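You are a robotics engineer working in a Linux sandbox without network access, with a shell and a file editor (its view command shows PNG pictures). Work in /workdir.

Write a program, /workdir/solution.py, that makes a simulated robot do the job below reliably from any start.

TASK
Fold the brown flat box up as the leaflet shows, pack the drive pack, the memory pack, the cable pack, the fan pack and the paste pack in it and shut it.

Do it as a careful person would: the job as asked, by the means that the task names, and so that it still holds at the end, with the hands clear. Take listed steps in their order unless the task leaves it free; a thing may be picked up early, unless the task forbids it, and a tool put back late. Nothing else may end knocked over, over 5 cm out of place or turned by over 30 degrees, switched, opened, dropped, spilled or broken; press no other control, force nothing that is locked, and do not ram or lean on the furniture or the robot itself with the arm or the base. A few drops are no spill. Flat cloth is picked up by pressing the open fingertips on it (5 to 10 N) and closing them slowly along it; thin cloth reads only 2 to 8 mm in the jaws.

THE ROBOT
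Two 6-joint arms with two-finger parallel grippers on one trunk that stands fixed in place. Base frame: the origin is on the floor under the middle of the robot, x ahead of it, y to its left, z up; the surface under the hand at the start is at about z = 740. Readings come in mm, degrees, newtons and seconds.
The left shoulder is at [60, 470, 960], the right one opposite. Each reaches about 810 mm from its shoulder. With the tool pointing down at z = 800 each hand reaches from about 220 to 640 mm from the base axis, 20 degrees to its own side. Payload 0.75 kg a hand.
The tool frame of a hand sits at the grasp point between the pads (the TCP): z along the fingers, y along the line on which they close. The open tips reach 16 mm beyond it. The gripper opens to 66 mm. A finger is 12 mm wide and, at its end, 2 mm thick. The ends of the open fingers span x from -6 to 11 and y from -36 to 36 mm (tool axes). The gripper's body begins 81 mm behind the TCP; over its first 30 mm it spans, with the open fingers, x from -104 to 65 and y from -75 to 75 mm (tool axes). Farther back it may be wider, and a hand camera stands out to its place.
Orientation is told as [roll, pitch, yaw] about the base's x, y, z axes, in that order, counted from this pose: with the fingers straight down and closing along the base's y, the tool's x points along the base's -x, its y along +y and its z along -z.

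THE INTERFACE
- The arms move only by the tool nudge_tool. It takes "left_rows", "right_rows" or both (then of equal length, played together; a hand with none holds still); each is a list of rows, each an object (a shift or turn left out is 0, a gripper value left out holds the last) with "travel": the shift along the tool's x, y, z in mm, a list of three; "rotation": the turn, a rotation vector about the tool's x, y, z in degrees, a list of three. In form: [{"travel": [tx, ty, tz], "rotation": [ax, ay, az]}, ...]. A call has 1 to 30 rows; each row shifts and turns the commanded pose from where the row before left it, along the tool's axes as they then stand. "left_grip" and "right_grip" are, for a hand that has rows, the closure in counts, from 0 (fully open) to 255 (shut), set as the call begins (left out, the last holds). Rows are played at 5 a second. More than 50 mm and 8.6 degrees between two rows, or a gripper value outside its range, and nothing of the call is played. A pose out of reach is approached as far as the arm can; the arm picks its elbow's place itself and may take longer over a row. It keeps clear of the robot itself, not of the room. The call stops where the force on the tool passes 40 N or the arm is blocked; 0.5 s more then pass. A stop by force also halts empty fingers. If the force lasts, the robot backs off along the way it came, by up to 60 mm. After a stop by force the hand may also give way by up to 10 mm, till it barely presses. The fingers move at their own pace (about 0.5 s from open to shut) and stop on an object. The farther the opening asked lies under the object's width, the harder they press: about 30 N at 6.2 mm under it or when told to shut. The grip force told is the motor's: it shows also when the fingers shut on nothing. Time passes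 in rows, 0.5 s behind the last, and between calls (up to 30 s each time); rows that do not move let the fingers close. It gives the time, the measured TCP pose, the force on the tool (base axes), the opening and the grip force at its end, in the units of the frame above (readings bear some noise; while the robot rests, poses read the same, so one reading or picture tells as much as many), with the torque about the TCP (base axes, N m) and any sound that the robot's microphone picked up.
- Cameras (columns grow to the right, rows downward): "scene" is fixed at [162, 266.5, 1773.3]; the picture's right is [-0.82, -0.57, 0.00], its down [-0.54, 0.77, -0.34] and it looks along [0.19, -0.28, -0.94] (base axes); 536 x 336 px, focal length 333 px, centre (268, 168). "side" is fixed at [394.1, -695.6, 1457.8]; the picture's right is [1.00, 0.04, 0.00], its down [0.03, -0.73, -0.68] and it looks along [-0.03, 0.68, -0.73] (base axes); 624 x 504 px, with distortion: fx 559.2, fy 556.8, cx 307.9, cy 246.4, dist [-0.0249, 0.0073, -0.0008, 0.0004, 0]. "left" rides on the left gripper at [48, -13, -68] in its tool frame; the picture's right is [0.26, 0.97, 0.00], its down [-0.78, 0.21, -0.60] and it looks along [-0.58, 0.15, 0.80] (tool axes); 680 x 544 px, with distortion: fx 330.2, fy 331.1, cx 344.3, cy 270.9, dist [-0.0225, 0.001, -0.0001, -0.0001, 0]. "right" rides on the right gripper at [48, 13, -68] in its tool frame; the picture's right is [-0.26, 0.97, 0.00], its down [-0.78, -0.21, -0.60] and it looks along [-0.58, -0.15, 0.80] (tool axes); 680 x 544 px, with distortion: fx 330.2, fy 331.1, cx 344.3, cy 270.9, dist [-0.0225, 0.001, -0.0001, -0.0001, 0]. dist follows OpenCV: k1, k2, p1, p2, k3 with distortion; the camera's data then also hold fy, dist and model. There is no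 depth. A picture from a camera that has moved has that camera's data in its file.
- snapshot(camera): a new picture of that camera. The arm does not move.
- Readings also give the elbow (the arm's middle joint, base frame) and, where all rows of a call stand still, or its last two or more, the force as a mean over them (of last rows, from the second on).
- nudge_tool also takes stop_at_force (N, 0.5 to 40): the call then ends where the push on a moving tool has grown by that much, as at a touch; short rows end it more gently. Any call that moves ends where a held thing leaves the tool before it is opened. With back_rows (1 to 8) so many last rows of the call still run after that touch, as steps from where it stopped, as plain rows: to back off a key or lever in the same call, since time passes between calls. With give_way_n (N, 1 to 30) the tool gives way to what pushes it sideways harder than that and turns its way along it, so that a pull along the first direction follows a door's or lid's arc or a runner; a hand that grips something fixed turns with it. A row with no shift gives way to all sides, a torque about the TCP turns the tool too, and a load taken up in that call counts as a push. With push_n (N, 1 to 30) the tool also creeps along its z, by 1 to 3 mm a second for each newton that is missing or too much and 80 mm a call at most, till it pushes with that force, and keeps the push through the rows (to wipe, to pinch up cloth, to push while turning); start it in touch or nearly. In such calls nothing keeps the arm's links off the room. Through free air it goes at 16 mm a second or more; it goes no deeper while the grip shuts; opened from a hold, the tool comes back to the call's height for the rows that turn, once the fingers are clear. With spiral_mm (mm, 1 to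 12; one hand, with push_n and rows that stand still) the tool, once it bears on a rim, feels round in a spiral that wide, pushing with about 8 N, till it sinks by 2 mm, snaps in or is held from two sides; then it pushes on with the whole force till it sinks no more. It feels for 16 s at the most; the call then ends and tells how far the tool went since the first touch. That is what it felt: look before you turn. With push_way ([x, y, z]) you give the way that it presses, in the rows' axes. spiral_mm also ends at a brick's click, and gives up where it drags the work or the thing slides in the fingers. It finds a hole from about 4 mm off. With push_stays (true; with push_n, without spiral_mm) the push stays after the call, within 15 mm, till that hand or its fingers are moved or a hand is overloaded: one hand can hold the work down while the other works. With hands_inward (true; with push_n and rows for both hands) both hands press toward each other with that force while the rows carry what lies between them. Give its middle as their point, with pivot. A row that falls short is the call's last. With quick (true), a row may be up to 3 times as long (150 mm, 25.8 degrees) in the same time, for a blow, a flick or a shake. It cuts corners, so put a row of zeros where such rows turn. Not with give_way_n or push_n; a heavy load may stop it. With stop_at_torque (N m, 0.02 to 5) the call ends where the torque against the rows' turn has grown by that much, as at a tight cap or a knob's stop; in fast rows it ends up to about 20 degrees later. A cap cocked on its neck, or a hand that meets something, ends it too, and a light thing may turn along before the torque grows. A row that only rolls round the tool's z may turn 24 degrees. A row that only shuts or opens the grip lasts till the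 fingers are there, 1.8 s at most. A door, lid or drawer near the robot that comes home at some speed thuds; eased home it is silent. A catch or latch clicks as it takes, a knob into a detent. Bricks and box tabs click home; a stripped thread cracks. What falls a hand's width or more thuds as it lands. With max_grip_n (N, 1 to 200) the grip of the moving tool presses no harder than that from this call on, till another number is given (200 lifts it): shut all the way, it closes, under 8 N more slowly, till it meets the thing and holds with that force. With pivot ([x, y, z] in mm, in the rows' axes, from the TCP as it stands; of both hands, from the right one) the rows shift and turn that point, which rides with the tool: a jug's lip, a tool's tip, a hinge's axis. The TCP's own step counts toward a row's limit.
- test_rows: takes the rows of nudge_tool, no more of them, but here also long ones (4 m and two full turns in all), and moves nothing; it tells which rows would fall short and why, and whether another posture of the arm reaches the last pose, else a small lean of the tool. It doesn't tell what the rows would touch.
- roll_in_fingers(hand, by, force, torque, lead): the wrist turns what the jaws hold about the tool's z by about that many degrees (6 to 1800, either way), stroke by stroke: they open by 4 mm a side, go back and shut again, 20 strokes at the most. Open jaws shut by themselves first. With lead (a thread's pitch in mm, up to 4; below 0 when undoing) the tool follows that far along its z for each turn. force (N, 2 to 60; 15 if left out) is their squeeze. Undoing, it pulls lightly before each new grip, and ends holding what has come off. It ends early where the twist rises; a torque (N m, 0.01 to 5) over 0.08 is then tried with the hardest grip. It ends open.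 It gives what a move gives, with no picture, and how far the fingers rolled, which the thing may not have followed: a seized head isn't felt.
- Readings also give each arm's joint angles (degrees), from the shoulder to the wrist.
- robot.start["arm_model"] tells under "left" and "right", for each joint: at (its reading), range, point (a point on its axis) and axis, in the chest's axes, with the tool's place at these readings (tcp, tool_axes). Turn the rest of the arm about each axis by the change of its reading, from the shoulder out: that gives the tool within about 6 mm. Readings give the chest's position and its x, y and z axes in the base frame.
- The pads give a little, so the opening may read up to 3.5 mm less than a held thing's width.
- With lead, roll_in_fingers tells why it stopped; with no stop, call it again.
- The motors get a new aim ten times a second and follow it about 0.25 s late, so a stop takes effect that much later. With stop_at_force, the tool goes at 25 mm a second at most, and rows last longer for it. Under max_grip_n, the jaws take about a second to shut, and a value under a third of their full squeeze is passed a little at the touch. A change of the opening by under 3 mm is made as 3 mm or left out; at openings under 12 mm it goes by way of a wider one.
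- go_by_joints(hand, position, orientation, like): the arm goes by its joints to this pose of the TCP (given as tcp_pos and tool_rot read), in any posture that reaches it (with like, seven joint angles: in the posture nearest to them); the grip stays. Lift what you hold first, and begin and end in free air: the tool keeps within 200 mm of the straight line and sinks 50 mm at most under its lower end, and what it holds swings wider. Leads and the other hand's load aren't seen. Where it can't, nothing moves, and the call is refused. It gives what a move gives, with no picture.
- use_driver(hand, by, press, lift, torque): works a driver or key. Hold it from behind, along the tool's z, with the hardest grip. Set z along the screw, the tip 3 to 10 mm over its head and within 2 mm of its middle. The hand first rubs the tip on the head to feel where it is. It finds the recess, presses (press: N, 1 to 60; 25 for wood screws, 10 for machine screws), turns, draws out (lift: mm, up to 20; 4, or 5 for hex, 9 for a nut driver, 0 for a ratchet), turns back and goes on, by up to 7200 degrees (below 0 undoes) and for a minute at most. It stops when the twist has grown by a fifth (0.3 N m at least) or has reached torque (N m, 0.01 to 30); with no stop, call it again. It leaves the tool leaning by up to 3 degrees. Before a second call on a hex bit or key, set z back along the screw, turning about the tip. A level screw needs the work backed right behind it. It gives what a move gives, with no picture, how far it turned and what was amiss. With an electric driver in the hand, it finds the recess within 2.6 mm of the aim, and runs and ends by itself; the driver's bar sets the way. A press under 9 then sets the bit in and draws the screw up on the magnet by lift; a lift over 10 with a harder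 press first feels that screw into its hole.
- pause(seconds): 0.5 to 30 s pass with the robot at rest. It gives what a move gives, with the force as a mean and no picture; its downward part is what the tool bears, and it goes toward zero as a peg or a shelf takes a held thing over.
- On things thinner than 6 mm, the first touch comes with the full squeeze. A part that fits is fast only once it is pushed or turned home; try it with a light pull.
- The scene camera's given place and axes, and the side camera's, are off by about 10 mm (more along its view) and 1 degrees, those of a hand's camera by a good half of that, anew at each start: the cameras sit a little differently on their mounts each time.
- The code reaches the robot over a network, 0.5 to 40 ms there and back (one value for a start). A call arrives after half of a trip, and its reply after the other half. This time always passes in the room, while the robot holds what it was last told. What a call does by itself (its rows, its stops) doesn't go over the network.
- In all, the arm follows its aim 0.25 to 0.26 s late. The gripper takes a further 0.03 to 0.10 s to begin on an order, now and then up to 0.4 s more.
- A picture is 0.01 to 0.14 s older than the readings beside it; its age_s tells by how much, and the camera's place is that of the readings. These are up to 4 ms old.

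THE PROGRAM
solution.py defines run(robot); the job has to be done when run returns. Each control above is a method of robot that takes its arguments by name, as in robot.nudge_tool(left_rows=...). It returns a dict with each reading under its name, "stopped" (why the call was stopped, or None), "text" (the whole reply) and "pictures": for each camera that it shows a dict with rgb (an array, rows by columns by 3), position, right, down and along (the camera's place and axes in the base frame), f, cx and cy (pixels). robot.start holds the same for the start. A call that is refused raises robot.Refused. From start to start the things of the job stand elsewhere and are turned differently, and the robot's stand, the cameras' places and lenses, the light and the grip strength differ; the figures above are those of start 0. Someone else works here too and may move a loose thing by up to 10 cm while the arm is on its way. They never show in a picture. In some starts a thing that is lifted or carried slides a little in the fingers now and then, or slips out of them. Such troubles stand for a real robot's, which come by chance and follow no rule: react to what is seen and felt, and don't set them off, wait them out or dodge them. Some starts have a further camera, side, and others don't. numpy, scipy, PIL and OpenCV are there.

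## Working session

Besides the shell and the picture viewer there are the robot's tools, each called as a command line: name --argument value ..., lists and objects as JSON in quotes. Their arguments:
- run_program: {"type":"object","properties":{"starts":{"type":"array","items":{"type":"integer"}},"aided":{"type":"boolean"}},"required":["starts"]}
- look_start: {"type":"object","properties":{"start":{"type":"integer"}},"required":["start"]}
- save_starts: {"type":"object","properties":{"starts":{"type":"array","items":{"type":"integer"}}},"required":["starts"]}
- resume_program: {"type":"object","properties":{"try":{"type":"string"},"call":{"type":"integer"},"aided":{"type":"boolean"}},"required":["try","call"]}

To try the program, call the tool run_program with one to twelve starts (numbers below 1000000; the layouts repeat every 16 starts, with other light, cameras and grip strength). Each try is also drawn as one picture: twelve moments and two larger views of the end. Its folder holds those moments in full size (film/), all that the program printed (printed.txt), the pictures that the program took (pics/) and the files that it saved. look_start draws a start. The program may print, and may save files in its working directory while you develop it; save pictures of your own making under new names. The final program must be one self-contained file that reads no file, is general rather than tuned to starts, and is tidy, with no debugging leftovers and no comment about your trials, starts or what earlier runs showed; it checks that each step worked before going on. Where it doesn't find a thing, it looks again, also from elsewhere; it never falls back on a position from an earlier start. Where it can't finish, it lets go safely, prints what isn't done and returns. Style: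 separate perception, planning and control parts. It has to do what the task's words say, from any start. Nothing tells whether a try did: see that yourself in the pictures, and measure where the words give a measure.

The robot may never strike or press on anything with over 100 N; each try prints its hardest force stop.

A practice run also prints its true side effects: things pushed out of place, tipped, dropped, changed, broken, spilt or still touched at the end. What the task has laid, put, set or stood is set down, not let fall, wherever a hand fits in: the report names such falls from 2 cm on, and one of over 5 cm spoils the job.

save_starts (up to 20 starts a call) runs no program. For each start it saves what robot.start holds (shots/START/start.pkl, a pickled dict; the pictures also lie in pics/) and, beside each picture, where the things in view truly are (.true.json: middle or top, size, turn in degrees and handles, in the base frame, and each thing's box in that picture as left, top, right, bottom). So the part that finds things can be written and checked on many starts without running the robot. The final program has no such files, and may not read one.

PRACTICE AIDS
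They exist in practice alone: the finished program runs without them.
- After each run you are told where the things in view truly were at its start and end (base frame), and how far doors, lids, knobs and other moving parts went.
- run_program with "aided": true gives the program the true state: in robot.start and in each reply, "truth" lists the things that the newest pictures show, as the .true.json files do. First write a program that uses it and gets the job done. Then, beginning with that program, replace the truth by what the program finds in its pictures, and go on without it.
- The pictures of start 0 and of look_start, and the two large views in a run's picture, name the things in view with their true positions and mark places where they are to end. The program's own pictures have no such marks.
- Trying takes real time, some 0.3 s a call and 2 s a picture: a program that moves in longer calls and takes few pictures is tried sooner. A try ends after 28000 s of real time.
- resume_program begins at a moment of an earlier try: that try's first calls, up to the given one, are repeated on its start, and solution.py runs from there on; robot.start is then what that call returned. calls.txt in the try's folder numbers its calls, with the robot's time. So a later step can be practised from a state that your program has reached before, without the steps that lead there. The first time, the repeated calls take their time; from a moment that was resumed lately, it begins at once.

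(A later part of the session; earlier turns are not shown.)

```bash
cd /workdir && ls src dev && wc -l src/*.py
```

```text
dev:
calfit.pkl
calfit.py
calmodel.py
cam.py
dry.py
dyn.py
e1.py
e2.py
e3.py
e4.py
e5.py
e6.py
e7.py
e8.py
ed.py
f1.py
f2.py
f3.py
fing.py
fing2.py
fl.pkl
fm.py
go.sh
hand.py
harness.py
kin.py
last.sh
lg.sh
lib0.py
mk.py
mk.sh
mont.py
mos.py
pl.py
sv.py
t1.py
t_cal.py
tl.py
top.py
tp.py
tq.py
tr.py
ts.py
x1.py
x10.py
x11.py
x12.py
x13.py
x14.py
x15.py
x16.py
x17.py
x18.py
x19.py
x2.py
x3.py
x4.py
x5.py
x6.py
x7.py
x8.py
x9.py
xc.py
y1.py
y2.py
y3.py

src:
a_geom.py
b_see.py
b_see2.py
c_plan.py
c_steps.py
d_move.py
e_job.py
f_fold.py
g_pack.py
   277 src/a_geom.py
   443 src/b_see.py
   235 src/b_see2.py
   284 src/c_plan.py
   543 src/c_steps.py
   220 src/d_move.py
   138 src/e_job.py
   370 src/f_fold.py
   240 src/g_pack.py
  2750 total
```

View /workdir/v/a.png

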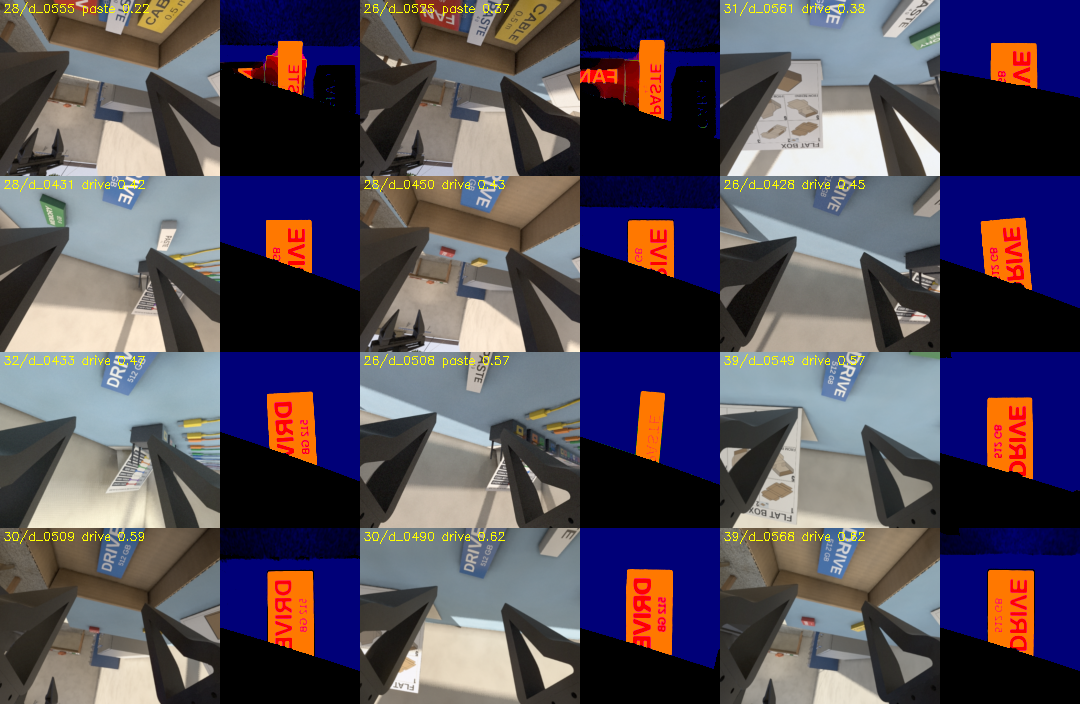

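```bash
cd /workdir && cat src/a_geom.py
```

```text
"""Fold a flat mailer box, put five packs into it and shut it, with two soft arms.

Lengths are in mm and angles in degrees; poses are 4 x 4 matrices in the base frame.
"""
import collections
import contextlib
import copy
import functools
import itertools
import math
import operator
import re

import cv2
import numpy as np
from scipy.ndimage import map_coordinates
from scipy.optimize import least_squares
from scipy.spatial import ConvexHull, cKDTree
from scipy.spatial.distance import cdist
from scipy.spatial.transform import Rotation

TABLE = 740.0
HANDS = ("left", "right")
X, Y, Z = np.eye(3)
by_score = operator.itemgetter(0)


class Failed(Exception):
    """A step went wrong; it may be tried again."""


class GivenUp(Exception):
    """A step went wrong too often."""


# ============================================================ geometry

def sin(angle):
    return math.sin(math.radians(angle))


def cos(angle):
    return math.cos(math.radians(angle))


def wrap(angle, period=360.0):
    return (angle + period / 2) % period - period / 2


def unit(vector):
    vector = np.asarray(vector, float)
    return vector / np.linalg.norm(vector, axis=-1, keepdims=True)


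def rigid(position=(0, 0, 0), axes=None):
    pose = np.eye(4)
    pose[:3, 3] = position
    if axes is not None:
        pose[:3, :3] = axes
    return pose


def rotation(vector):
    """The matrix of a rotation vector given in degrees."""
    return cv2.Rodrigues(np.radians(np.asarray(vector, float)))[0]


def rotation_vector(matrix):
    return np.degrees(Rotation.from_matrix(matrix).as_rotvec())


def turn(axis, angle, about=(0, 0, 0)):
    axes = rotation(unit(axis) * angle)
    return rigid(about - axes @ np.asarray(about, float), axes)


def nudged(pose, change):
    """The pose shifted and turned by a six-vector given in its own axes."""
    return pose @ rigid(change[:3], rotation(change[3:]))


def apply(pose, points):
    return np.asarray(points, float) @ pose[:3, :3].T + pose[:3, 3]


def inverse(pose):
    return rigid(-pose[:3, :3].T @ pose[:3, 3], pose[:3, :3].T)


def between(start, end, share):
    swing = rotation_vector(start[:3, :3].T @ end[:3, :3])
    return rigid(start[:3, 3] + share * (end[:3, 3] - start[:3, 3]), start[:3, :3] @ rotation(share * swing))


def apart(first, second):
    """Distance and angle between two poses."""
    swing = rotation_vector(first[:3, :3].T @ second[:3, :3])
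    return np.linalg.norm(first[:3, 3] - second[:3, 3]), np.linalg.norm(swing)


def aligned(along, across):
    """Axes whose z is `along` and whose y lies toward `across`."""
    z = unit(along)
    y = unit(across - z * np.dot(across, z))
    return np.column_stack([np.cross(y, z), y, z])


# ============================================================ the arms

SHOULDER = {"left": np.array([60.0, 470.0, 960.0]), "right": np.array([60.0, -470.0, 960.0])}
MIRROR = {"left": -1.0, "right": 1.0}
UPPER_ARM = np.array([60.0, 0.0, 300.0])
FOREARM = 300.0
WRIST_TO_TCP = 199.7
JOINT_RANGE = np.array([[-172, -101, 8, -170, 8, -170], [172, 68, 172, 170, 121, 170]], float)
JOINT_STIFFNESS = np.radians([75.0, 265.0, 227.0, 78.0, 80.0, 20.0])       # N m per degree
TOOL_AT_ZERO = np.diag([-1.0, 1.0, -1.0])
TIP = np.array([4.0, 0.0, 16.0])                  # between the fingertips, in the tool frame
WIDEST = 66.0


def forward(hand, joints):
    """The tool's pose, and each joint's axis with a point on it."""
    sign = MIRROR[hand]
    waist = rotation(Z * sign * joints[0])
    upper = waist @ rotation(Y * joints[1])
    fore = upper @ rotation(Y * joints[2])
    rolled = fore @ rotation(Z * sign * joints[3])
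    tool = rolled @ rotation(Y * joints[4]) @ rotation(Z * sign * joints[5])
    elbow = SHOULDER[hand] + upper @ UPPER_ARM
    wrist = elbow + FOREARM * fore[:, 2]
    axes = np.array([sign * Z, waist[:, 1], waist[:, 1], sign * fore[:, 2], rolled[:, 1], sign * tool[:, 2]])
    points = np.array([SHOULDER[hand], SHOULDER[hand], elbow, wrist, wrist, wrist])
    return rigid(wrist + WRIST_TO_TCP * tool[:, 2], tool), axes, points


def solve(hand, pose):
    """The joint angles that give this pose of the tool, or None where it is too far."""
    reach = pose[:3, 3] - WRIST_TO_TCP * pose[:3, 2] - SHOULDER[hand]
    span, upper = np.linalg.norm(reach), np.linalg.norm(UPPER_ARM)
    if not 20 < span < upper + FOREARM - 0.2:
        return None
    heading = math.degrees(math.atan2(reach[1], reach[0]))
    slope = math.degrees(math.acos(reach[2] / span))
    at_shoulder = math.acos((upper ** 2 + span ** 2 - FOREARM ** 2) / (2 * upper * span))
    at_wrist = math.acos((FOREARM ** 2 + span ** 2 - upper ** 2) / (2 * FOREARM * span))
    shoulder = slope - math.degrees(at_shoulder + math.atan2(UPPER_ARM[0], UPPER_ARM[2]))
    dip = slope + math.degrees(at_wrist)
    rest = (rotation(Z * heading) @ rotation(Y * dip)).T @ pose[:3, :3]
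    first, pitch, last = np.degrees([math.atan2(rest[1, 2], rest[0, 2]), math.acos(np.clip(rest[2, 2], -1, 1)),
                                     math.atan2(rest[2, 1], -rest[2, 0])])
    sign = MIRROR[hand]
    return np.array([sign * heading, shoulder, dip - shoulder, sign * first, pitch, sign * last])


def within_reach(hand, pose):
    """The pose, drawn toward the shoulder if the arm would be all but straight."""
    reach = pose[:3, 3] - WRIST_TO_TCP * pose[:3, 2] - SHOULDER[hand]
    excess = np.linalg.norm(reach) - (np.linalg.norm(UPPER_ARM) + FOREARM - 2.5)
    return rigid(-unit(reach) * max(excess, 0.0)) @ pose


def joint_load(hand, joints, force, point):
    """The joint torques (N m) with which the tool exerts this force at this point of its frame."""
    pose, axes, points = forward(hand, joints)
    return np.cross(axes, apply(pose, point) - points) @ force / 1000


def read_pose(reply, hand):
    axes = Rotation.from_euler("xyz", reply[hand + "_tool_rot"], degrees=True).as_matrix()
    return rigid(reply[hand + "_tcp_pos"], axes @ TOOL_AT_ZERO)


# ============================================================ the box
# Its frame lies under the middle of the floor: u runs across, v toward the lid, z up.
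# Panels with a + or - in their name lie on that side of u.

CARD = 3.0
SIDE_U, WALL_V, EAR_V, WING_U = 101.5, 86.5, 83.0, 96.0
RIDGE_V, INNER_V, LID_V, FLAP_V = 140.0, 146.5, 140.0, 302.4
LENGTH = {"side": 52.0, "wing": 46.5, "flap": 43.6, "front": 53.5}      # from a panel's crease to its edge
HALF_WIDTH = {"side": 70.0, "wing": 35.0, "flap": 70.0, "front": 80.0}  # how far from its middle it is worked


def box_panels():
    """Each panel's parent, a point on its crease, the way it leads from there, and its flat outline."""
    def both_ways(half):
        return half + [(-u, v) for u, v in reversed(half)]

    panels = {
        "floor": (None, (0, 0), (0, 1), both_ways([(SIDE_U, -WALL_V), (SIDE_U, WALL_V)])),
        "front": ("floor", (0, -WALL_V), (0, -1), both_ways([(102, -RIDGE_V), (102, -WALL_V)])),
        "ridge": ("front", (0, -RIDGE_V), (0, -1), both_ways([(98.5, -INNER_V), (98.5, -RIDGE_V)])),
        "inner": ("ridge", (0, -INNER_V), (0, -1), both_ways([(96.5, -198), (98.5, -INNER_V)])),
        "back": ("floor", (0, WALL_V), (0, 1), both_ways([(102, WALL_V), (102, LID_V)])),
        "lid": ("back", (0, LID_V), (0, 1), both_ways([(98, LID_V), (99, FLAP_V)])),
        "flap": ("lid", (0, FLAP_V), (0, 1), both_ways([(94, FLAP_V), (82, 346)])),
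    }
    for mark, s in (("+", 1), ("-", -1)):
        def placed(outline, along=1):
            return [(s * u, along * v) for u, v in outline][::s * along]

        ear = [(104, EAR_V), (152.5, EAR_V), (152.5, 123), (143, 143), (104, 143)]
        wing = [(WING_U, 145), (108.5, 148), (122, 160), (142.5, 193), (142.5, 280), (WING_U, 298.5)]
        side = [(SIDE_U, -EAR_V), (153.5, -EAR_V), (153.5, EAR_V), (SIDE_U, EAR_V)]
        panels["side" + mark] = ("floor", (s * SIDE_U, 0), (s, 0), placed(side))
        panels["front ear" + mark] = ("side" + mark, (s * 128, -EAR_V), (0, -1), placed(ear, -1))
        panels["back ear" + mark] = ("side" + mark, (s * 128, EAR_V), (0, 1), placed(ear))
        panels["wing" + mark] = ("lid", (s * WING_U, 236), (s, 0), placed(wing))
    return panels


PANELS = box_panels()
CREASES = list(PANELS)[1:]
SIDES = ("side+", "side-")
# How the creases stand once the front wall's tabs are home, and once the lid is shut.
LOCKED = {"front": 90, "ridge": 79, "inner": 101, "side+": 89, "side-": 89, "front ear+": 90, "front ear-": 90}
SHUT = {"back": 89, "lid": 92, "flap": 87}


def kind(name):
    return name.rstrip("+-")


def twin(name):
    return kind(name) + ("-" if name.endswith("+") else "+")


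def family(name):
    """A panel and all that hang on it."""
    return [name] + [kin for child in CREASES if PANELS[child][0] == name for kin in family(child)]


def crease_line(name):
    """A point on a panel's crease and the axis about which it folds, as the blank lies flat."""
    _, point, way, _ = PANELS[name]
    return np.array([*point, CARD / 2]), np.cross([*way, 0], Z)


def fold(frame, angles):
    """For each panel the pose that carries it from its place in the flat blank to where it stands."""
    poses = {"floor": frame}
    for name in CREASES:
        point, axis = crease_line(name)
        poses[name] = poses[PANELS[name][0]] @ turn(axis, angles[name], point)
    return poses


def box_frame(x, y, yaw):
    return rigid((x, y, TABLE), rotation(Z * yaw))


def heading_of(frame):
    return math.degrees(math.atan2(frame[1, 0], frame[0, 0]))


def slab(name):
    """The corners of a panel, lower face first."""
    return np.array([(u, v, z) for z in (0, CARD) for u, v in PANELS[name][3]], float)


SLABS = {name: slab(name) for name in PANELS}


# ============================================================ the packs and the leaflet
# A pack's frame lies under its middle, with x across it. The leaflet's lies amid its foot, with y along that.

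PACKS = {"drive": (46.0, 90.0, 17.0), "memory": (40.0, 82.0, 16.0), "cable": (42.0, 78.0, 18.0),
         "fan": (52.0, 52.0, 18.0), "paste": (24.0, 96.0, 18.0)}
COLUMNS = (-59.0, 0.0, 59.0)      # where across the floor three of them lie, with room for the fingers; two go on top
LEAFLET = np.array([(share * 144, y, share * 260) for share in np.linspace(0, 1, 16) for y in np.linspace(-210, 210, 22)])


def pack_points(name):
    """Points all over the top of a pack."""
    width, length, height = PACKS[name]
    return np.array([(x, y, height) for x in np.linspace(-width, width, 5) / 2 for y in np.linspace(-length, length, 9) / 2])
```

```bash
cd /workdir && cat src/b_see.py
```

```text
# ============================================================ perception

class Picture:
    """A camera's picture and lens; `given` is the camera's pose as the robot tells it."""

    def __init__(self, name, data, in_hand=(), arms=()):
        self.name = name
        self.in_hand, self.arms = in_hand, arms       # solids that stand in the view: in the tool's frame, in the base's
        self.layers = None
        self.rgb = cv2.GaussianBlur(np.asarray(data["rgb"], np.float32), (0, 0), 0.8)
        axes = np.column_stack([data["right"], data["down"], data["along"]])
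        self.given = rigid(data["position"], Rotation.from_matrix(axes).as_matrix())
        self.focal = np.array([data["f"], data.get("fy", data["f"])], float)
        self.centre = np.array([data["cx"], data["cy"]], float)
        self.radial = (0.0, 0.0) if data.get("dist") is None else data["dist"][:2]
        self.size = np.array(self.rgb.shape[1::-1])
        self.warmth = (self.rgb[..., 0] - self.rgb[..., 2]) / (self.rgb.sum(2) + 10)
        self.brightness = self.rgb.max(2)
        self.hue = np.log((self.rgb[..., ::2] + 4) / (self.rgb[..., 1:2] + 4))

    def project(self, camera, points):
        """Pixels of points in space; points behind or far beside the camera land outside the picture."""
        seen = (np.asarray(points, float) - camera[:3, 3]) @ camera[:3, :3]
        flat = seen[..., :2] / np.maximum(seen[..., 2:], 1.0)
        square = np.minimum((flat ** 2).sum(-1, keepdims=True), 3.0)
        return flat * (1 + self.radial[0] * square + self.radial[1] * square ** 2) * self.focal + self.centre

    def holds(self, pixels, margin=0):
        return ((pixels >= margin) & (pixels <= self.size - 1 - margin)).all(-1)


def sample(image, pixels, outside=np.nan):
    return map_coordinates(image, [pixels[..., 1], pixels[..., 0]], order=1, cval=outside)


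def image_normals(picture, camera, points, tangents, outward):
    """Pixels of points on edges, and there the edges' outward normals in the picture."""
    pixels = picture.project(camera, points)
    along = picture.project(camera, points + tangents) - pixels
    normals = unit(along[:, ::-1] * [1, -1] + 1e-9)
    way = ((picture.project(camera, points + outward) - pixels) * normals).sum(1)
    return pixels, normals * np.where(way < 0, -1, 1)[:, None]


def find_edges(score, pixels, normals, reach, run=5):
    """How far along each normal the score drops from 1 to 0, nearest such place first; nan for none."""
    steps = np.arange(-reach - run, reach + run + 1)
    profile = sample(score, pixels[:, None] + steps[None, :, None] * normals[:, None])

    def at(offset):
        return profile[:, run + offset:run + offset + 2 * reach]

    with np.errstate(invalid="ignore", divide="ignore"):
        crossing = (at(0) >= 0.5) & (at(1) < 0.5)
        for offset in (run - 1, run):
            crossing &= (at(1 - offset) > 0.62) & (at(offset) < 0.38)
        place = steps[run:run + 2 * reach] + (at(0) - 0.5) / (at(0) - at(1))
    best = np.where(crossing, np.abs(place), np.inf).argmin(1)
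    rows = np.arange(len(pixels))
    return np.where(crossing[rows, best], place[rows, best], np.nan)


def edge_samples(outline, spacing):
    """Points along a polyline, with its direction at each."""
    points, ways = [], []
    for start, end in zip(outline[:-1], outline[1:]):
        length = np.linalg.norm(end - start)
        count = int(length // spacing)
        for share in (np.arange(count) + 0.5) / max(count, 1):
            points.append(start + share * (end - start))
            ways.append((end - start) / length)
    return np.array(points).reshape(-1, 3), np.array(ways).reshape(-1, 3)


# The open fingers' outlines in the right tool's frame, as its camera sees them.
FINGER_OUTLINES = np.array([[[14.0, -44.2, -9.4], [8.6, -33.3, 16.4], [-1.0, -32.6, 15.2], [-14.8, -36.6, -22.0]],
                            [[-14.0, 36.1, -22.0], [-0.6, 32.4, 14.6], [9.2, 32.8, 15.5], [14.4, 43.2, -9.5]]])


def hand_solids(opening, pack=None):
    """Solids round the fingers and the pack between them, in the tool's frame."""
    finger = [(x, opening / 2 + y, z) for xs, ys, z in (((-3, 11), (-1.5, 4), 17), ((-26, 24), (9, 44), -56))
              for x in xs for y in ys]
    solids = [np.array(finger) * [1, side, 1] for side in (1, -1)]
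    if pack is not None:
        width, length, _ = PACKS[pack]
        corners = itertools.product((-length / 2 - 4, length / 2 + 10), (-width / 2 - 1, width / 2 + 1), (0, 26))
        solids.append(np.array(list(corners)))
    return solids


def measure_mount(hand, pictures, mount):
    """How a hand's camera really sits on it, from the dark fingers in its pictures: change and covariance."""
    grey = np.percentile([picture.brightness for picture in pictures], 65, axis=0)
    dark, light = np.percentile(grey, (12, 70))
    score = np.clip((light - grey) / (light - dark), -0.2, 1.2)
    points, tangents, outward = [], [], []
    for outline in FINGER_OUTLINES * [1, MIRROR[hand], 1]:
        found, ways = edge_samples(outline, 2.0)
        points.append(found)
        tangents.append(ways)
        outward.append(unit(found - (0.7 * outline[1:3].mean(0) + 0.3 * outline[[0, 3]].mean(0))))
    points, tangents, outward = (np.vstack(part) for part in (points, tangents, outward))
    lens = pictures[0]
    _, normals = image_normals(lens, mount, points, tangents, outward)
    shifts = np.array(list(itertools.product(np.arange(-20, 21, 1.6), repeat=3)))
    pixels = lens.project(mount, points - (shifts @ mount[:3, :3].T)[:, None])
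    contrast = sample(score, pixels - 5 * normals, 0.5) - sample(score, pixels + 5 * normals, 0.5)
    change = np.r_[shifts[contrast.mean(1).argmax()], 0, 0, 0]
    spread = np.array([10, 10, 10, 0.45, 0.45, 0.45])
    for reach in (10, 5, 4):
        pixels, normals = image_normals(lens, nudged(mount, change), points, tangents, outward)
        offsets = find_edges(score, pixels, normals, reach, run=4)
        good = np.isfinite(offsets)
        if good.sum() < 20:
            return np.zeros(6), np.diag(spread ** 2)

        def misses(values):
            moved = lens.project(nudged(mount, values), points) - pixels
            return np.r_[((moved * normals).sum(1) - offsets)[good] / 1.5, values / spread]

        result = least_squares(misses, change, loss="soft_l1")
        change = result.x
    return change, np.linalg.inv(result.jac.T @ result.jac) + np.diag([0.4, 0.4, 0.4, 0, 0, 0]) ** 2


def panel_samples(name):
    corners = SLABS[name][:len(SLABS[name]) // 2]
    return edge_samples(np.vstack([corners, corners[:1]]), 6.0)


def panel_surface(name):
    """Points all over a panel."""
    outline = SLABS[name][:len(SLABS[name]) // 2, :2].astype(np.float32)
    low, high = outline.min(0), outline.max(0)
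    inside = [(u, v, 0) for u in np.arange(low[0] + 7, high[0], 14) for v in np.arange(low[1] + 7, high[1], 14)
              if cv2.pointPolygonTest(outline, (float(u), float(v)), False) > 0]
    return np.vstack([panel_samples(name)[0], np.reshape(inside, (-1, 3))]) + Z * CARD / 2


def cut_edges(name):
    """Points on the edges of a panel that are no creases, and the edges' directions there."""
    points, ways = EDGES[name]
    free = np.ones(len(points), bool)
    for hinged in (other for other in CREASES if name in (other, PANELS[other][0])):
        _, point, way, _ = PANELS[hinged]
        free &= np.abs((points[:, :2] - point) @ way) > 1
    return points[free] + Z * CARD / 2, ways[free]


def borders(name):
    """Six rows (a, b, c), with a u + b v + c below zero all over the panel."""
    corners = SLABS[name][:len(SLABS[name]) // 2]
    outward = unit(np.cross(np.roll(corners, -1, 0) - corners, Z))
    return np.resize(np.column_stack([outward[:, :2], -(outward * corners).sum(1)]), (6, 3))


EDGES = {name: panel_samples(name) for name in PANELS}
SURFACE = {name: panel_surface(name) for name in PANELS}
CUTS = {name: cut_edges(name) for name in PANELS}
BORDERS = np.array([borders(name) for name in PANELS])


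def in_sight(poses, eye, points):
    """Which of these points no panel hides from the eye."""
    into = np.linalg.inv([poses[name] for name in PANELS]).transpose(0, 2, 1)
    start = (np.r_[eye, 1] @ into)[:, None]
    way = (points - eye) @ into[:, :3]
    share = (CARD / 2 - start[..., 2]) / (way[..., 2] + 1e-9)
    crossing = (start + share[..., None] * way)[..., [0, 1, 3]]
    inside = (crossing @ BORDERS.transpose(0, 2, 1) < 0).all(-1)
    return ~(inside & (share > 0) & (share < 0.985)).any(0)


def draw_solids(picture, camera, solids, shrink=1):
    """A mask of convex solids, each given by its corners."""
    mask = np.zeros(picture.size[::-1] // shrink, np.uint8)
    for corners in solids:
        depth = (corners - camera[:3, 3]) @ camera[:3, 2] - 15.0
        if depth.min() < 0:
            front, behind = np.nonzero(depth > 0)[0], np.nonzero(depth <= 0)[0]
            cuts = [corners[i] + (corners[j] - corners[i]) * depth[i] / (depth[i] - depth[j])
                    for i in front for j in behind]
            corners = np.array([*corners[front], *cuts])
        if len(corners):
            pixels = np.clip((picture.project(camera, corners) + 0.5) / shrink - 0.5, -3e4, 3e4)
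            cv2.fillConvexPoly(mask, cv2.convexHull(np.round(pixels * 8).astype(np.int32)), 1, shift=3)
    return mask


class Scene:
    """What is known of the arms' and cameras' errors, the box's place and its creases, as one Gaussian."""

    JOINTS = {"left": slice(0, 6), "right": slice(6, 12)}
    CAMERA = {"left": slice(12, 18), "right": slice(18, 24), "scene": slice(24, 30)}
    PLACE = slice(30, 33)
    ANGLE = {name: 33 + i for i, name in enumerate(CREASES)}
    JITTER = slice(33 + len(CREASES), 39 + len(CREASES))          # of the camera, in one picture

    def __init__(self, start):
        self.mount = {hand: inverse(read_pose(start, hand)) @ Picture(hand, start["pictures"][hand]).given for hand in HANDS}
        self.forget()

    def forget(self):
        self.mean = np.zeros(self.JITTER.stop)
        spread = np.full(self.JITTER.stop, 0.02)
        for hand in HANDS:
            spread[self.JOINTS[hand]] = [1.0, 0.7, 0.7, 2.5, 2.0, 1.5]
            spread[self.CAMERA[hand]] = [8, 8, 8, 0.5, 0.5, 0.5]
        spread[self.CAMERA["scene"]] = [10, 10, 18, 1, 1, 1]
        self.covariance = np.diag(spread ** 2)
        self.tones, self.table_hue = {}, {}
        self.leaflet, self.bare = None, np.zeros((0, 2))      # its frame, and the points where the table is empty
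        self.carried = {}                             # which pack a hand holds
        self.loose, self.packed = {}, {}              # the packs' frames: in the base frame, and in the box's

    # ---- what is believed

    @property
    def place(self):
        return self.mean[self.PLACE].copy()

    @property
    def frame(self):
        return box_frame(*self.place)

    @property
    def angles(self):
        return {name: self.mean[index] for name, index in self.ANGLE.items()}

    @property
    def panels(self):
        return fold(self.frame, self.angles)

    def solids(self, frame=None, angles=None):
        poses = fold(self.frame if frame is None else frame, {**self.angles, **(angles or {})})
        return [apply(poses[name], SLABS[name]) for name in PANELS]

    def obstacles(self, without=()):
        """Points on the leaflet and on the loose packs."""
        points = [apply(frame, pack_points(name)) for name, frame in self.loose.items() if name not in without]
        return np.vstack([np.zeros((0, 3)), *points] + ([] if self.leaflet is None else [apply(self.leaflet, LEAFLET)]))

    def supposing(self, place=None, angles=None):
        """A copy with the box elsewhere or folded otherwise."""
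        scene = copy.copy(self)
        scene.mean, scene.covariance = self.mean.copy(), self.covariance.copy()
        scene.mean[self.PLACE] = self.place if place is None else place
        for name, angle in (angles or {}).items():
            scene.mean[self.ANGLE[name]] = angle
        return scene

    def adopt(self, other):
        self.mean, self.covariance = other.mean, other.covariance

    def joint_errors(self, hand):
        return self.mean[self.JOINTS[hand]]

    def true_joints(self, picture):
        return solve(picture.name, picture.given @ inverse(self.mount[picture.name])) + self.joint_errors(picture.name)

    def camera(self, picture):
        """Where the camera really stood."""
        pose = picture.given
        if picture.name in HANDS:
            pose = forward(picture.name, self.true_joints(picture))[0] @ self.mount[picture.name]
        return nudged(pose, self.mean[self.CAMERA[picture.name]] + self.mean[self.JITTER])

    def assume(self, part, mean, covariance):
        """Forget what was known of this part of the state."""
        index = np.atleast_1d(np.arange(len(self.mean))[part])
        self.mean[index] = mean
        self.covariance[index, :] = 0
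        self.covariance[:, index] = 0
        self.covariance[np.ix_(index, index)] = covariance

    def expect_place(self, place=None, shift=8.0, swing=3.0):
        self.assume(self.PLACE, self.place if place is None else place, np.diag([shift, shift, swing]) ** 2)

    def expect_angle(self, name, angle, spread=4.0):
        self.assume(self.ANGLE[name], angle, spread ** 2)

    # ---- telling card from table

    def learn_tones(self, pictures):
        """Note how warm table and card look to a camera, from where the box is believed to lie."""
        card, table, hues = [], [], []
        for picture in pictures:
            mask = draw_solids(picture, self.camera(picture), self.solids())
            lit = picture.brightness > 0.5 * np.percentile(picture.brightness, 70)
            around = cv2.dilate(mask, np.ones((picture.size[0] // 8,) * 2, np.uint8)) > mask
            card.append(picture.warmth[(mask > 0) & lit])
            table.append(picture.warmth[around & lit])
            hues.append(picture.hue[around & lit])
        card, table = np.median(np.concatenate(card)), np.concatenate(table)
        blue = table < np.percentile(table, 10) + 0.06
        self.tones[pictures[0].name] = np.median(table[blue]), card
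        self.table_hue[pictures[0].name] = np.median(np.concatenate(hues)[blue], axis=0)

    def hidden(self, picture):
        """A mask of what the robot itself covers in a picture."""
        mask = draw_solids(picture, self.camera(picture), picture.arms)
        if picture.in_hand:
            mask |= draw_solids(picture, nudged(self.mount[picture.name], self.mean[self.CAMERA[picture.name]]), picture.in_hand)
        return mask > 0

    def layers(self, picture):
        """How much a picture looks like card (1) or table (0), nan where it can't be told; and masks of sure card and table."""
        if picture.layers is None:
            table, card = self.tones[picture.name]
            score = (picture.warmth - table) / (card - table)
            light = picture.brightness / np.percentile(picture.brightness, 75)
            light[self.hidden(picture)] = 0
            sure = [((np.abs(score - value) < 0.28) & (light > least)).astype(np.float32) for value, least in ((1.02, 0.1), (0, 0.3))]
            picture.layers = np.where((light > 0.3) & (score < 1.45), score, np.nan), *sure
        return picture.layers

    def agreement(self, pictures, choices=({},)):
        """For each choice of angles: how well the box so folded covers the card seen in the pictures, and no table."""
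        totals = np.zeros(len(choices))
        for picture in pictures:
            shrink = 1 if picture.name == "scene" else 4
            _, card, table = self.layers(picture)
            votes = cv2.resize(card - 2 * table, tuple(picture.size // shrink), interpolation=cv2.INTER_AREA)
            camera = self.camera(picture)
            for i, angles in enumerate(choices):
                totals[i] += votes[draw_solids(picture, camera, self.solids(None, angles), shrink) > 0].sum()
        return totals

    def misfit(self, pictures, names=PANELS):
        """The share of these panels at whose believed place the pictures show bare table."""
        poses = self.panels
        points = np.vstack([apply(poses[name], SURFACE[name]) for name in names])
        wrong = right = 0.0
        for picture in pictures:
            _, card, table = self.layers(picture)
            pixels = picture.project(self.camera(picture), points)
            margin = 3 if picture.name == "scene" else 9
            wrong += sample(cv2.erode(table, np.ones((margin, margin))), pixels, 0).sum()
            right += sample(card, pixels, 0).sum()
        return wrong / (wrong + right + 30)

    def edge_marks(self, pictures, names=PANELS, angles=None):
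        """Marks for the points in view on these panels' cut edges: up to 0.55 where an edge shows, below 0 where none does."""
        poses, marks = fold(self.frame, {**self.angles, **(angles or {})}), []
        points = np.vstack([apply(poses[name], CUTS[name][0]) for name in names])
        ways = np.vstack([CUTS[name][1] @ poses[name][:3, :3].T for name in names])
        for picture in pictures:
            camera, (_, card, table) = self.camera(picture), self.layers(picture)
            pixels, normals = image_normals(picture, camera, points, ways, ways)
            pace, weight = (0.6, 0.5) if picture.name == "scene" else (1.5, 1.0)
            across = pixels[:, None] + pace * np.arange(-3, 4)[:, None] * normals[:, None]
            blue, brown = sample(table, across, 0), sample(card, across, 0)
            known = ((blue + brown)[:, [0, -1]] > 0.5).all(1) & in_sight(poses, camera[:3, 3], points)
            shade, warmth = np.log(sample(picture.brightness, across, 0) + 8), sample(picture.warmth, across, 0)
            step = (np.abs(shade[:, 3:-1] - shade[:, 1:-3]) * (brown.max(1, keepdims=True) > 0.5)
                    + 2 * np.abs(warmth[:, 3:-1] - warmth[:, 1:-3])).max(1)
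            marks.append(weight * (np.clip((step - 0.04) / 0.12, 0, 1) - 0.45 - (blue.min(1) > 0.5))[known])
        return np.concatenate(marks)

    # ---- fitting

    def outline(self, picture, camera, screens):
        """The points on the box's outline that no screen covers: panel numbers, points, pixels, normals and depths."""
        poses, parts = self.panels, []
        for number, name in enumerate(PANELS):
            points, tangents = EDGES[name]
            outward = np.cross(tangents, Z)
            view = apply(inverse(poses[name]), camera[:3, 3]) - points
            upper = ((view * outward).sum(1) > 0) != (view[:, 2] > 0)
            axes = poses[name][:3, :3].T
            bulge = outward + np.where(upper, 1, -1)[:, None] * Z
            parts.append((np.full(len(points), number), apply(poses[name], points + upper[:, None] * CARD * Z),
                          tangents @ axes, bulge @ axes))
        numbers, points, tangents, outward = (np.concatenate(part) for part in zip(*parts))
        pixels, normals = image_normals(picture, camera, points, tangents, outward)
        depth = (points - camera[:3, 3]) @ camera[:3, 2]
        keep = picture.holds(pixels, 6) & (depth > 40)
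        mask = draw_solids(picture, camera, self.solids() + list(screens)).astype(np.float32)
        gap = np.clip(4 * picture.focal[0] / np.maximum(depth, 40), 2.5, 12)[:, None]
        keep &= sample(mask, pixels + gap * normals, 0) + sample(mask, pixels + 2.5 * normals, 0) < 0.5
        return numbers[keep], points[keep], pixels[keep], normals[keep], depth[keep]

    def sensitivity(self, picture, camera, numbers, points, pixels, normals):
        """How far each outline point moves along its normal for a unit change in each part of the state."""
        slope = np.column_stack([((picture.project(camera, points + 0.1 * axis) - pixels) * normals).sum(1) * 10
                                 for axis in (X, Y, Z)])

        def swing(axis, about):
            return np.radians((np.cross(axis, points - about) * slope).sum(1))

        rows = np.zeros((len(points), len(self.mean)))
        own = np.column_stack([slope @ camera[:3, :3]] + [swing(axis, camera[:3, 3]) for axis in camera[:3, :3].T])
        rows[:, self.CAMERA[picture.name]] = rows[:, self.JITTER] = -own
        if picture.name in HANDS:
            _, axes, centres = forward(picture.name, self.true_joints(picture))
            rows[:, self.JOINTS[picture.name]] = -np.column_stack([swing(*joint) for joint in zip(axes, centres)])
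        rows[:, self.PLACE] = np.column_stack([slope[:, :2], swing(Z, self.frame[:3, 3])])
        poses = self.panels
        for number, name in enumerate(PANELS):
            while name != "floor":
                point, axis = crease_line(name)
                moved = swing(poses[name][:3, :3] @ axis, apply(poses[name], point))
                rows[numbers == number, self.ANGLE[name]] = moved[numbers == number]
                name = PANELS[name][0]
        return rows

    def fit(self, picture, screens=()):
        """Bring the belief in line with the box's outline in a picture; tells if that could be done."""
        jitter = [0.3] * 3 + [0.02] * 3 if picture.name == "scene" else [0.6] * 3 + [0.15] * 3
        self.assume(self.JITTER, 0, np.diag(jitter) ** 2)
        score, run = self.layers(picture)[0], 3 if picture.name == "scene" else 5
        prior, weight = self.mean.copy(), np.linalg.inv(self.covariance)
        doubt, information, fitting = None, weight, np.zeros(0, bool)
        for _ in range(9):
            camera = self.camera(picture)
            numbers, points, pixels, normals, depth = self.outline(picture, camera, screens)
            if len(points) < 8:
                break
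            rows = self.sensitivity(picture, camera, numbers, points, pixels, normals)
            noise = np.hypot(0.5, 0.7 * picture.focal[0] / depth)
            if doubt is None:
                doubt = np.percentile(np.sqrt(((rows @ self.covariance) * rows).sum(1)), 90)
            offsets = find_edges(score, pixels, normals, int(np.clip(3 * doubt, 4, 60)), run)
            found = np.isfinite(offsets)
            rows, offsets, noise = rows[found], offsets[found], noise[found]
            width, step = np.maximum(noise, 0.5 * doubt), np.zeros(len(prior))
            for _ in range(4):
                trust = 0.4 / width ** 2 / (1 + ((offsets - rows @ step) / (1.5 * width)) ** 2)
                information = weight + (rows.T * trust) @ rows
                step = np.linalg.solve(information, (rows.T * trust) @ offsets + weight @ (prior - self.mean))
            self.mean += step
            fitting = np.abs(offsets - rows @ step) < 2 * noise
            doubt *= 0.55
        good, bad = int(fitting.sum()), int((~fitting).sum())
        if good < 15 or bad > 0.6 * good:
            self.mean = prior
            return False
        self.covariance = np.linalg.inv(information)
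        self.mean[self.JITTER] = 0
        return True
```

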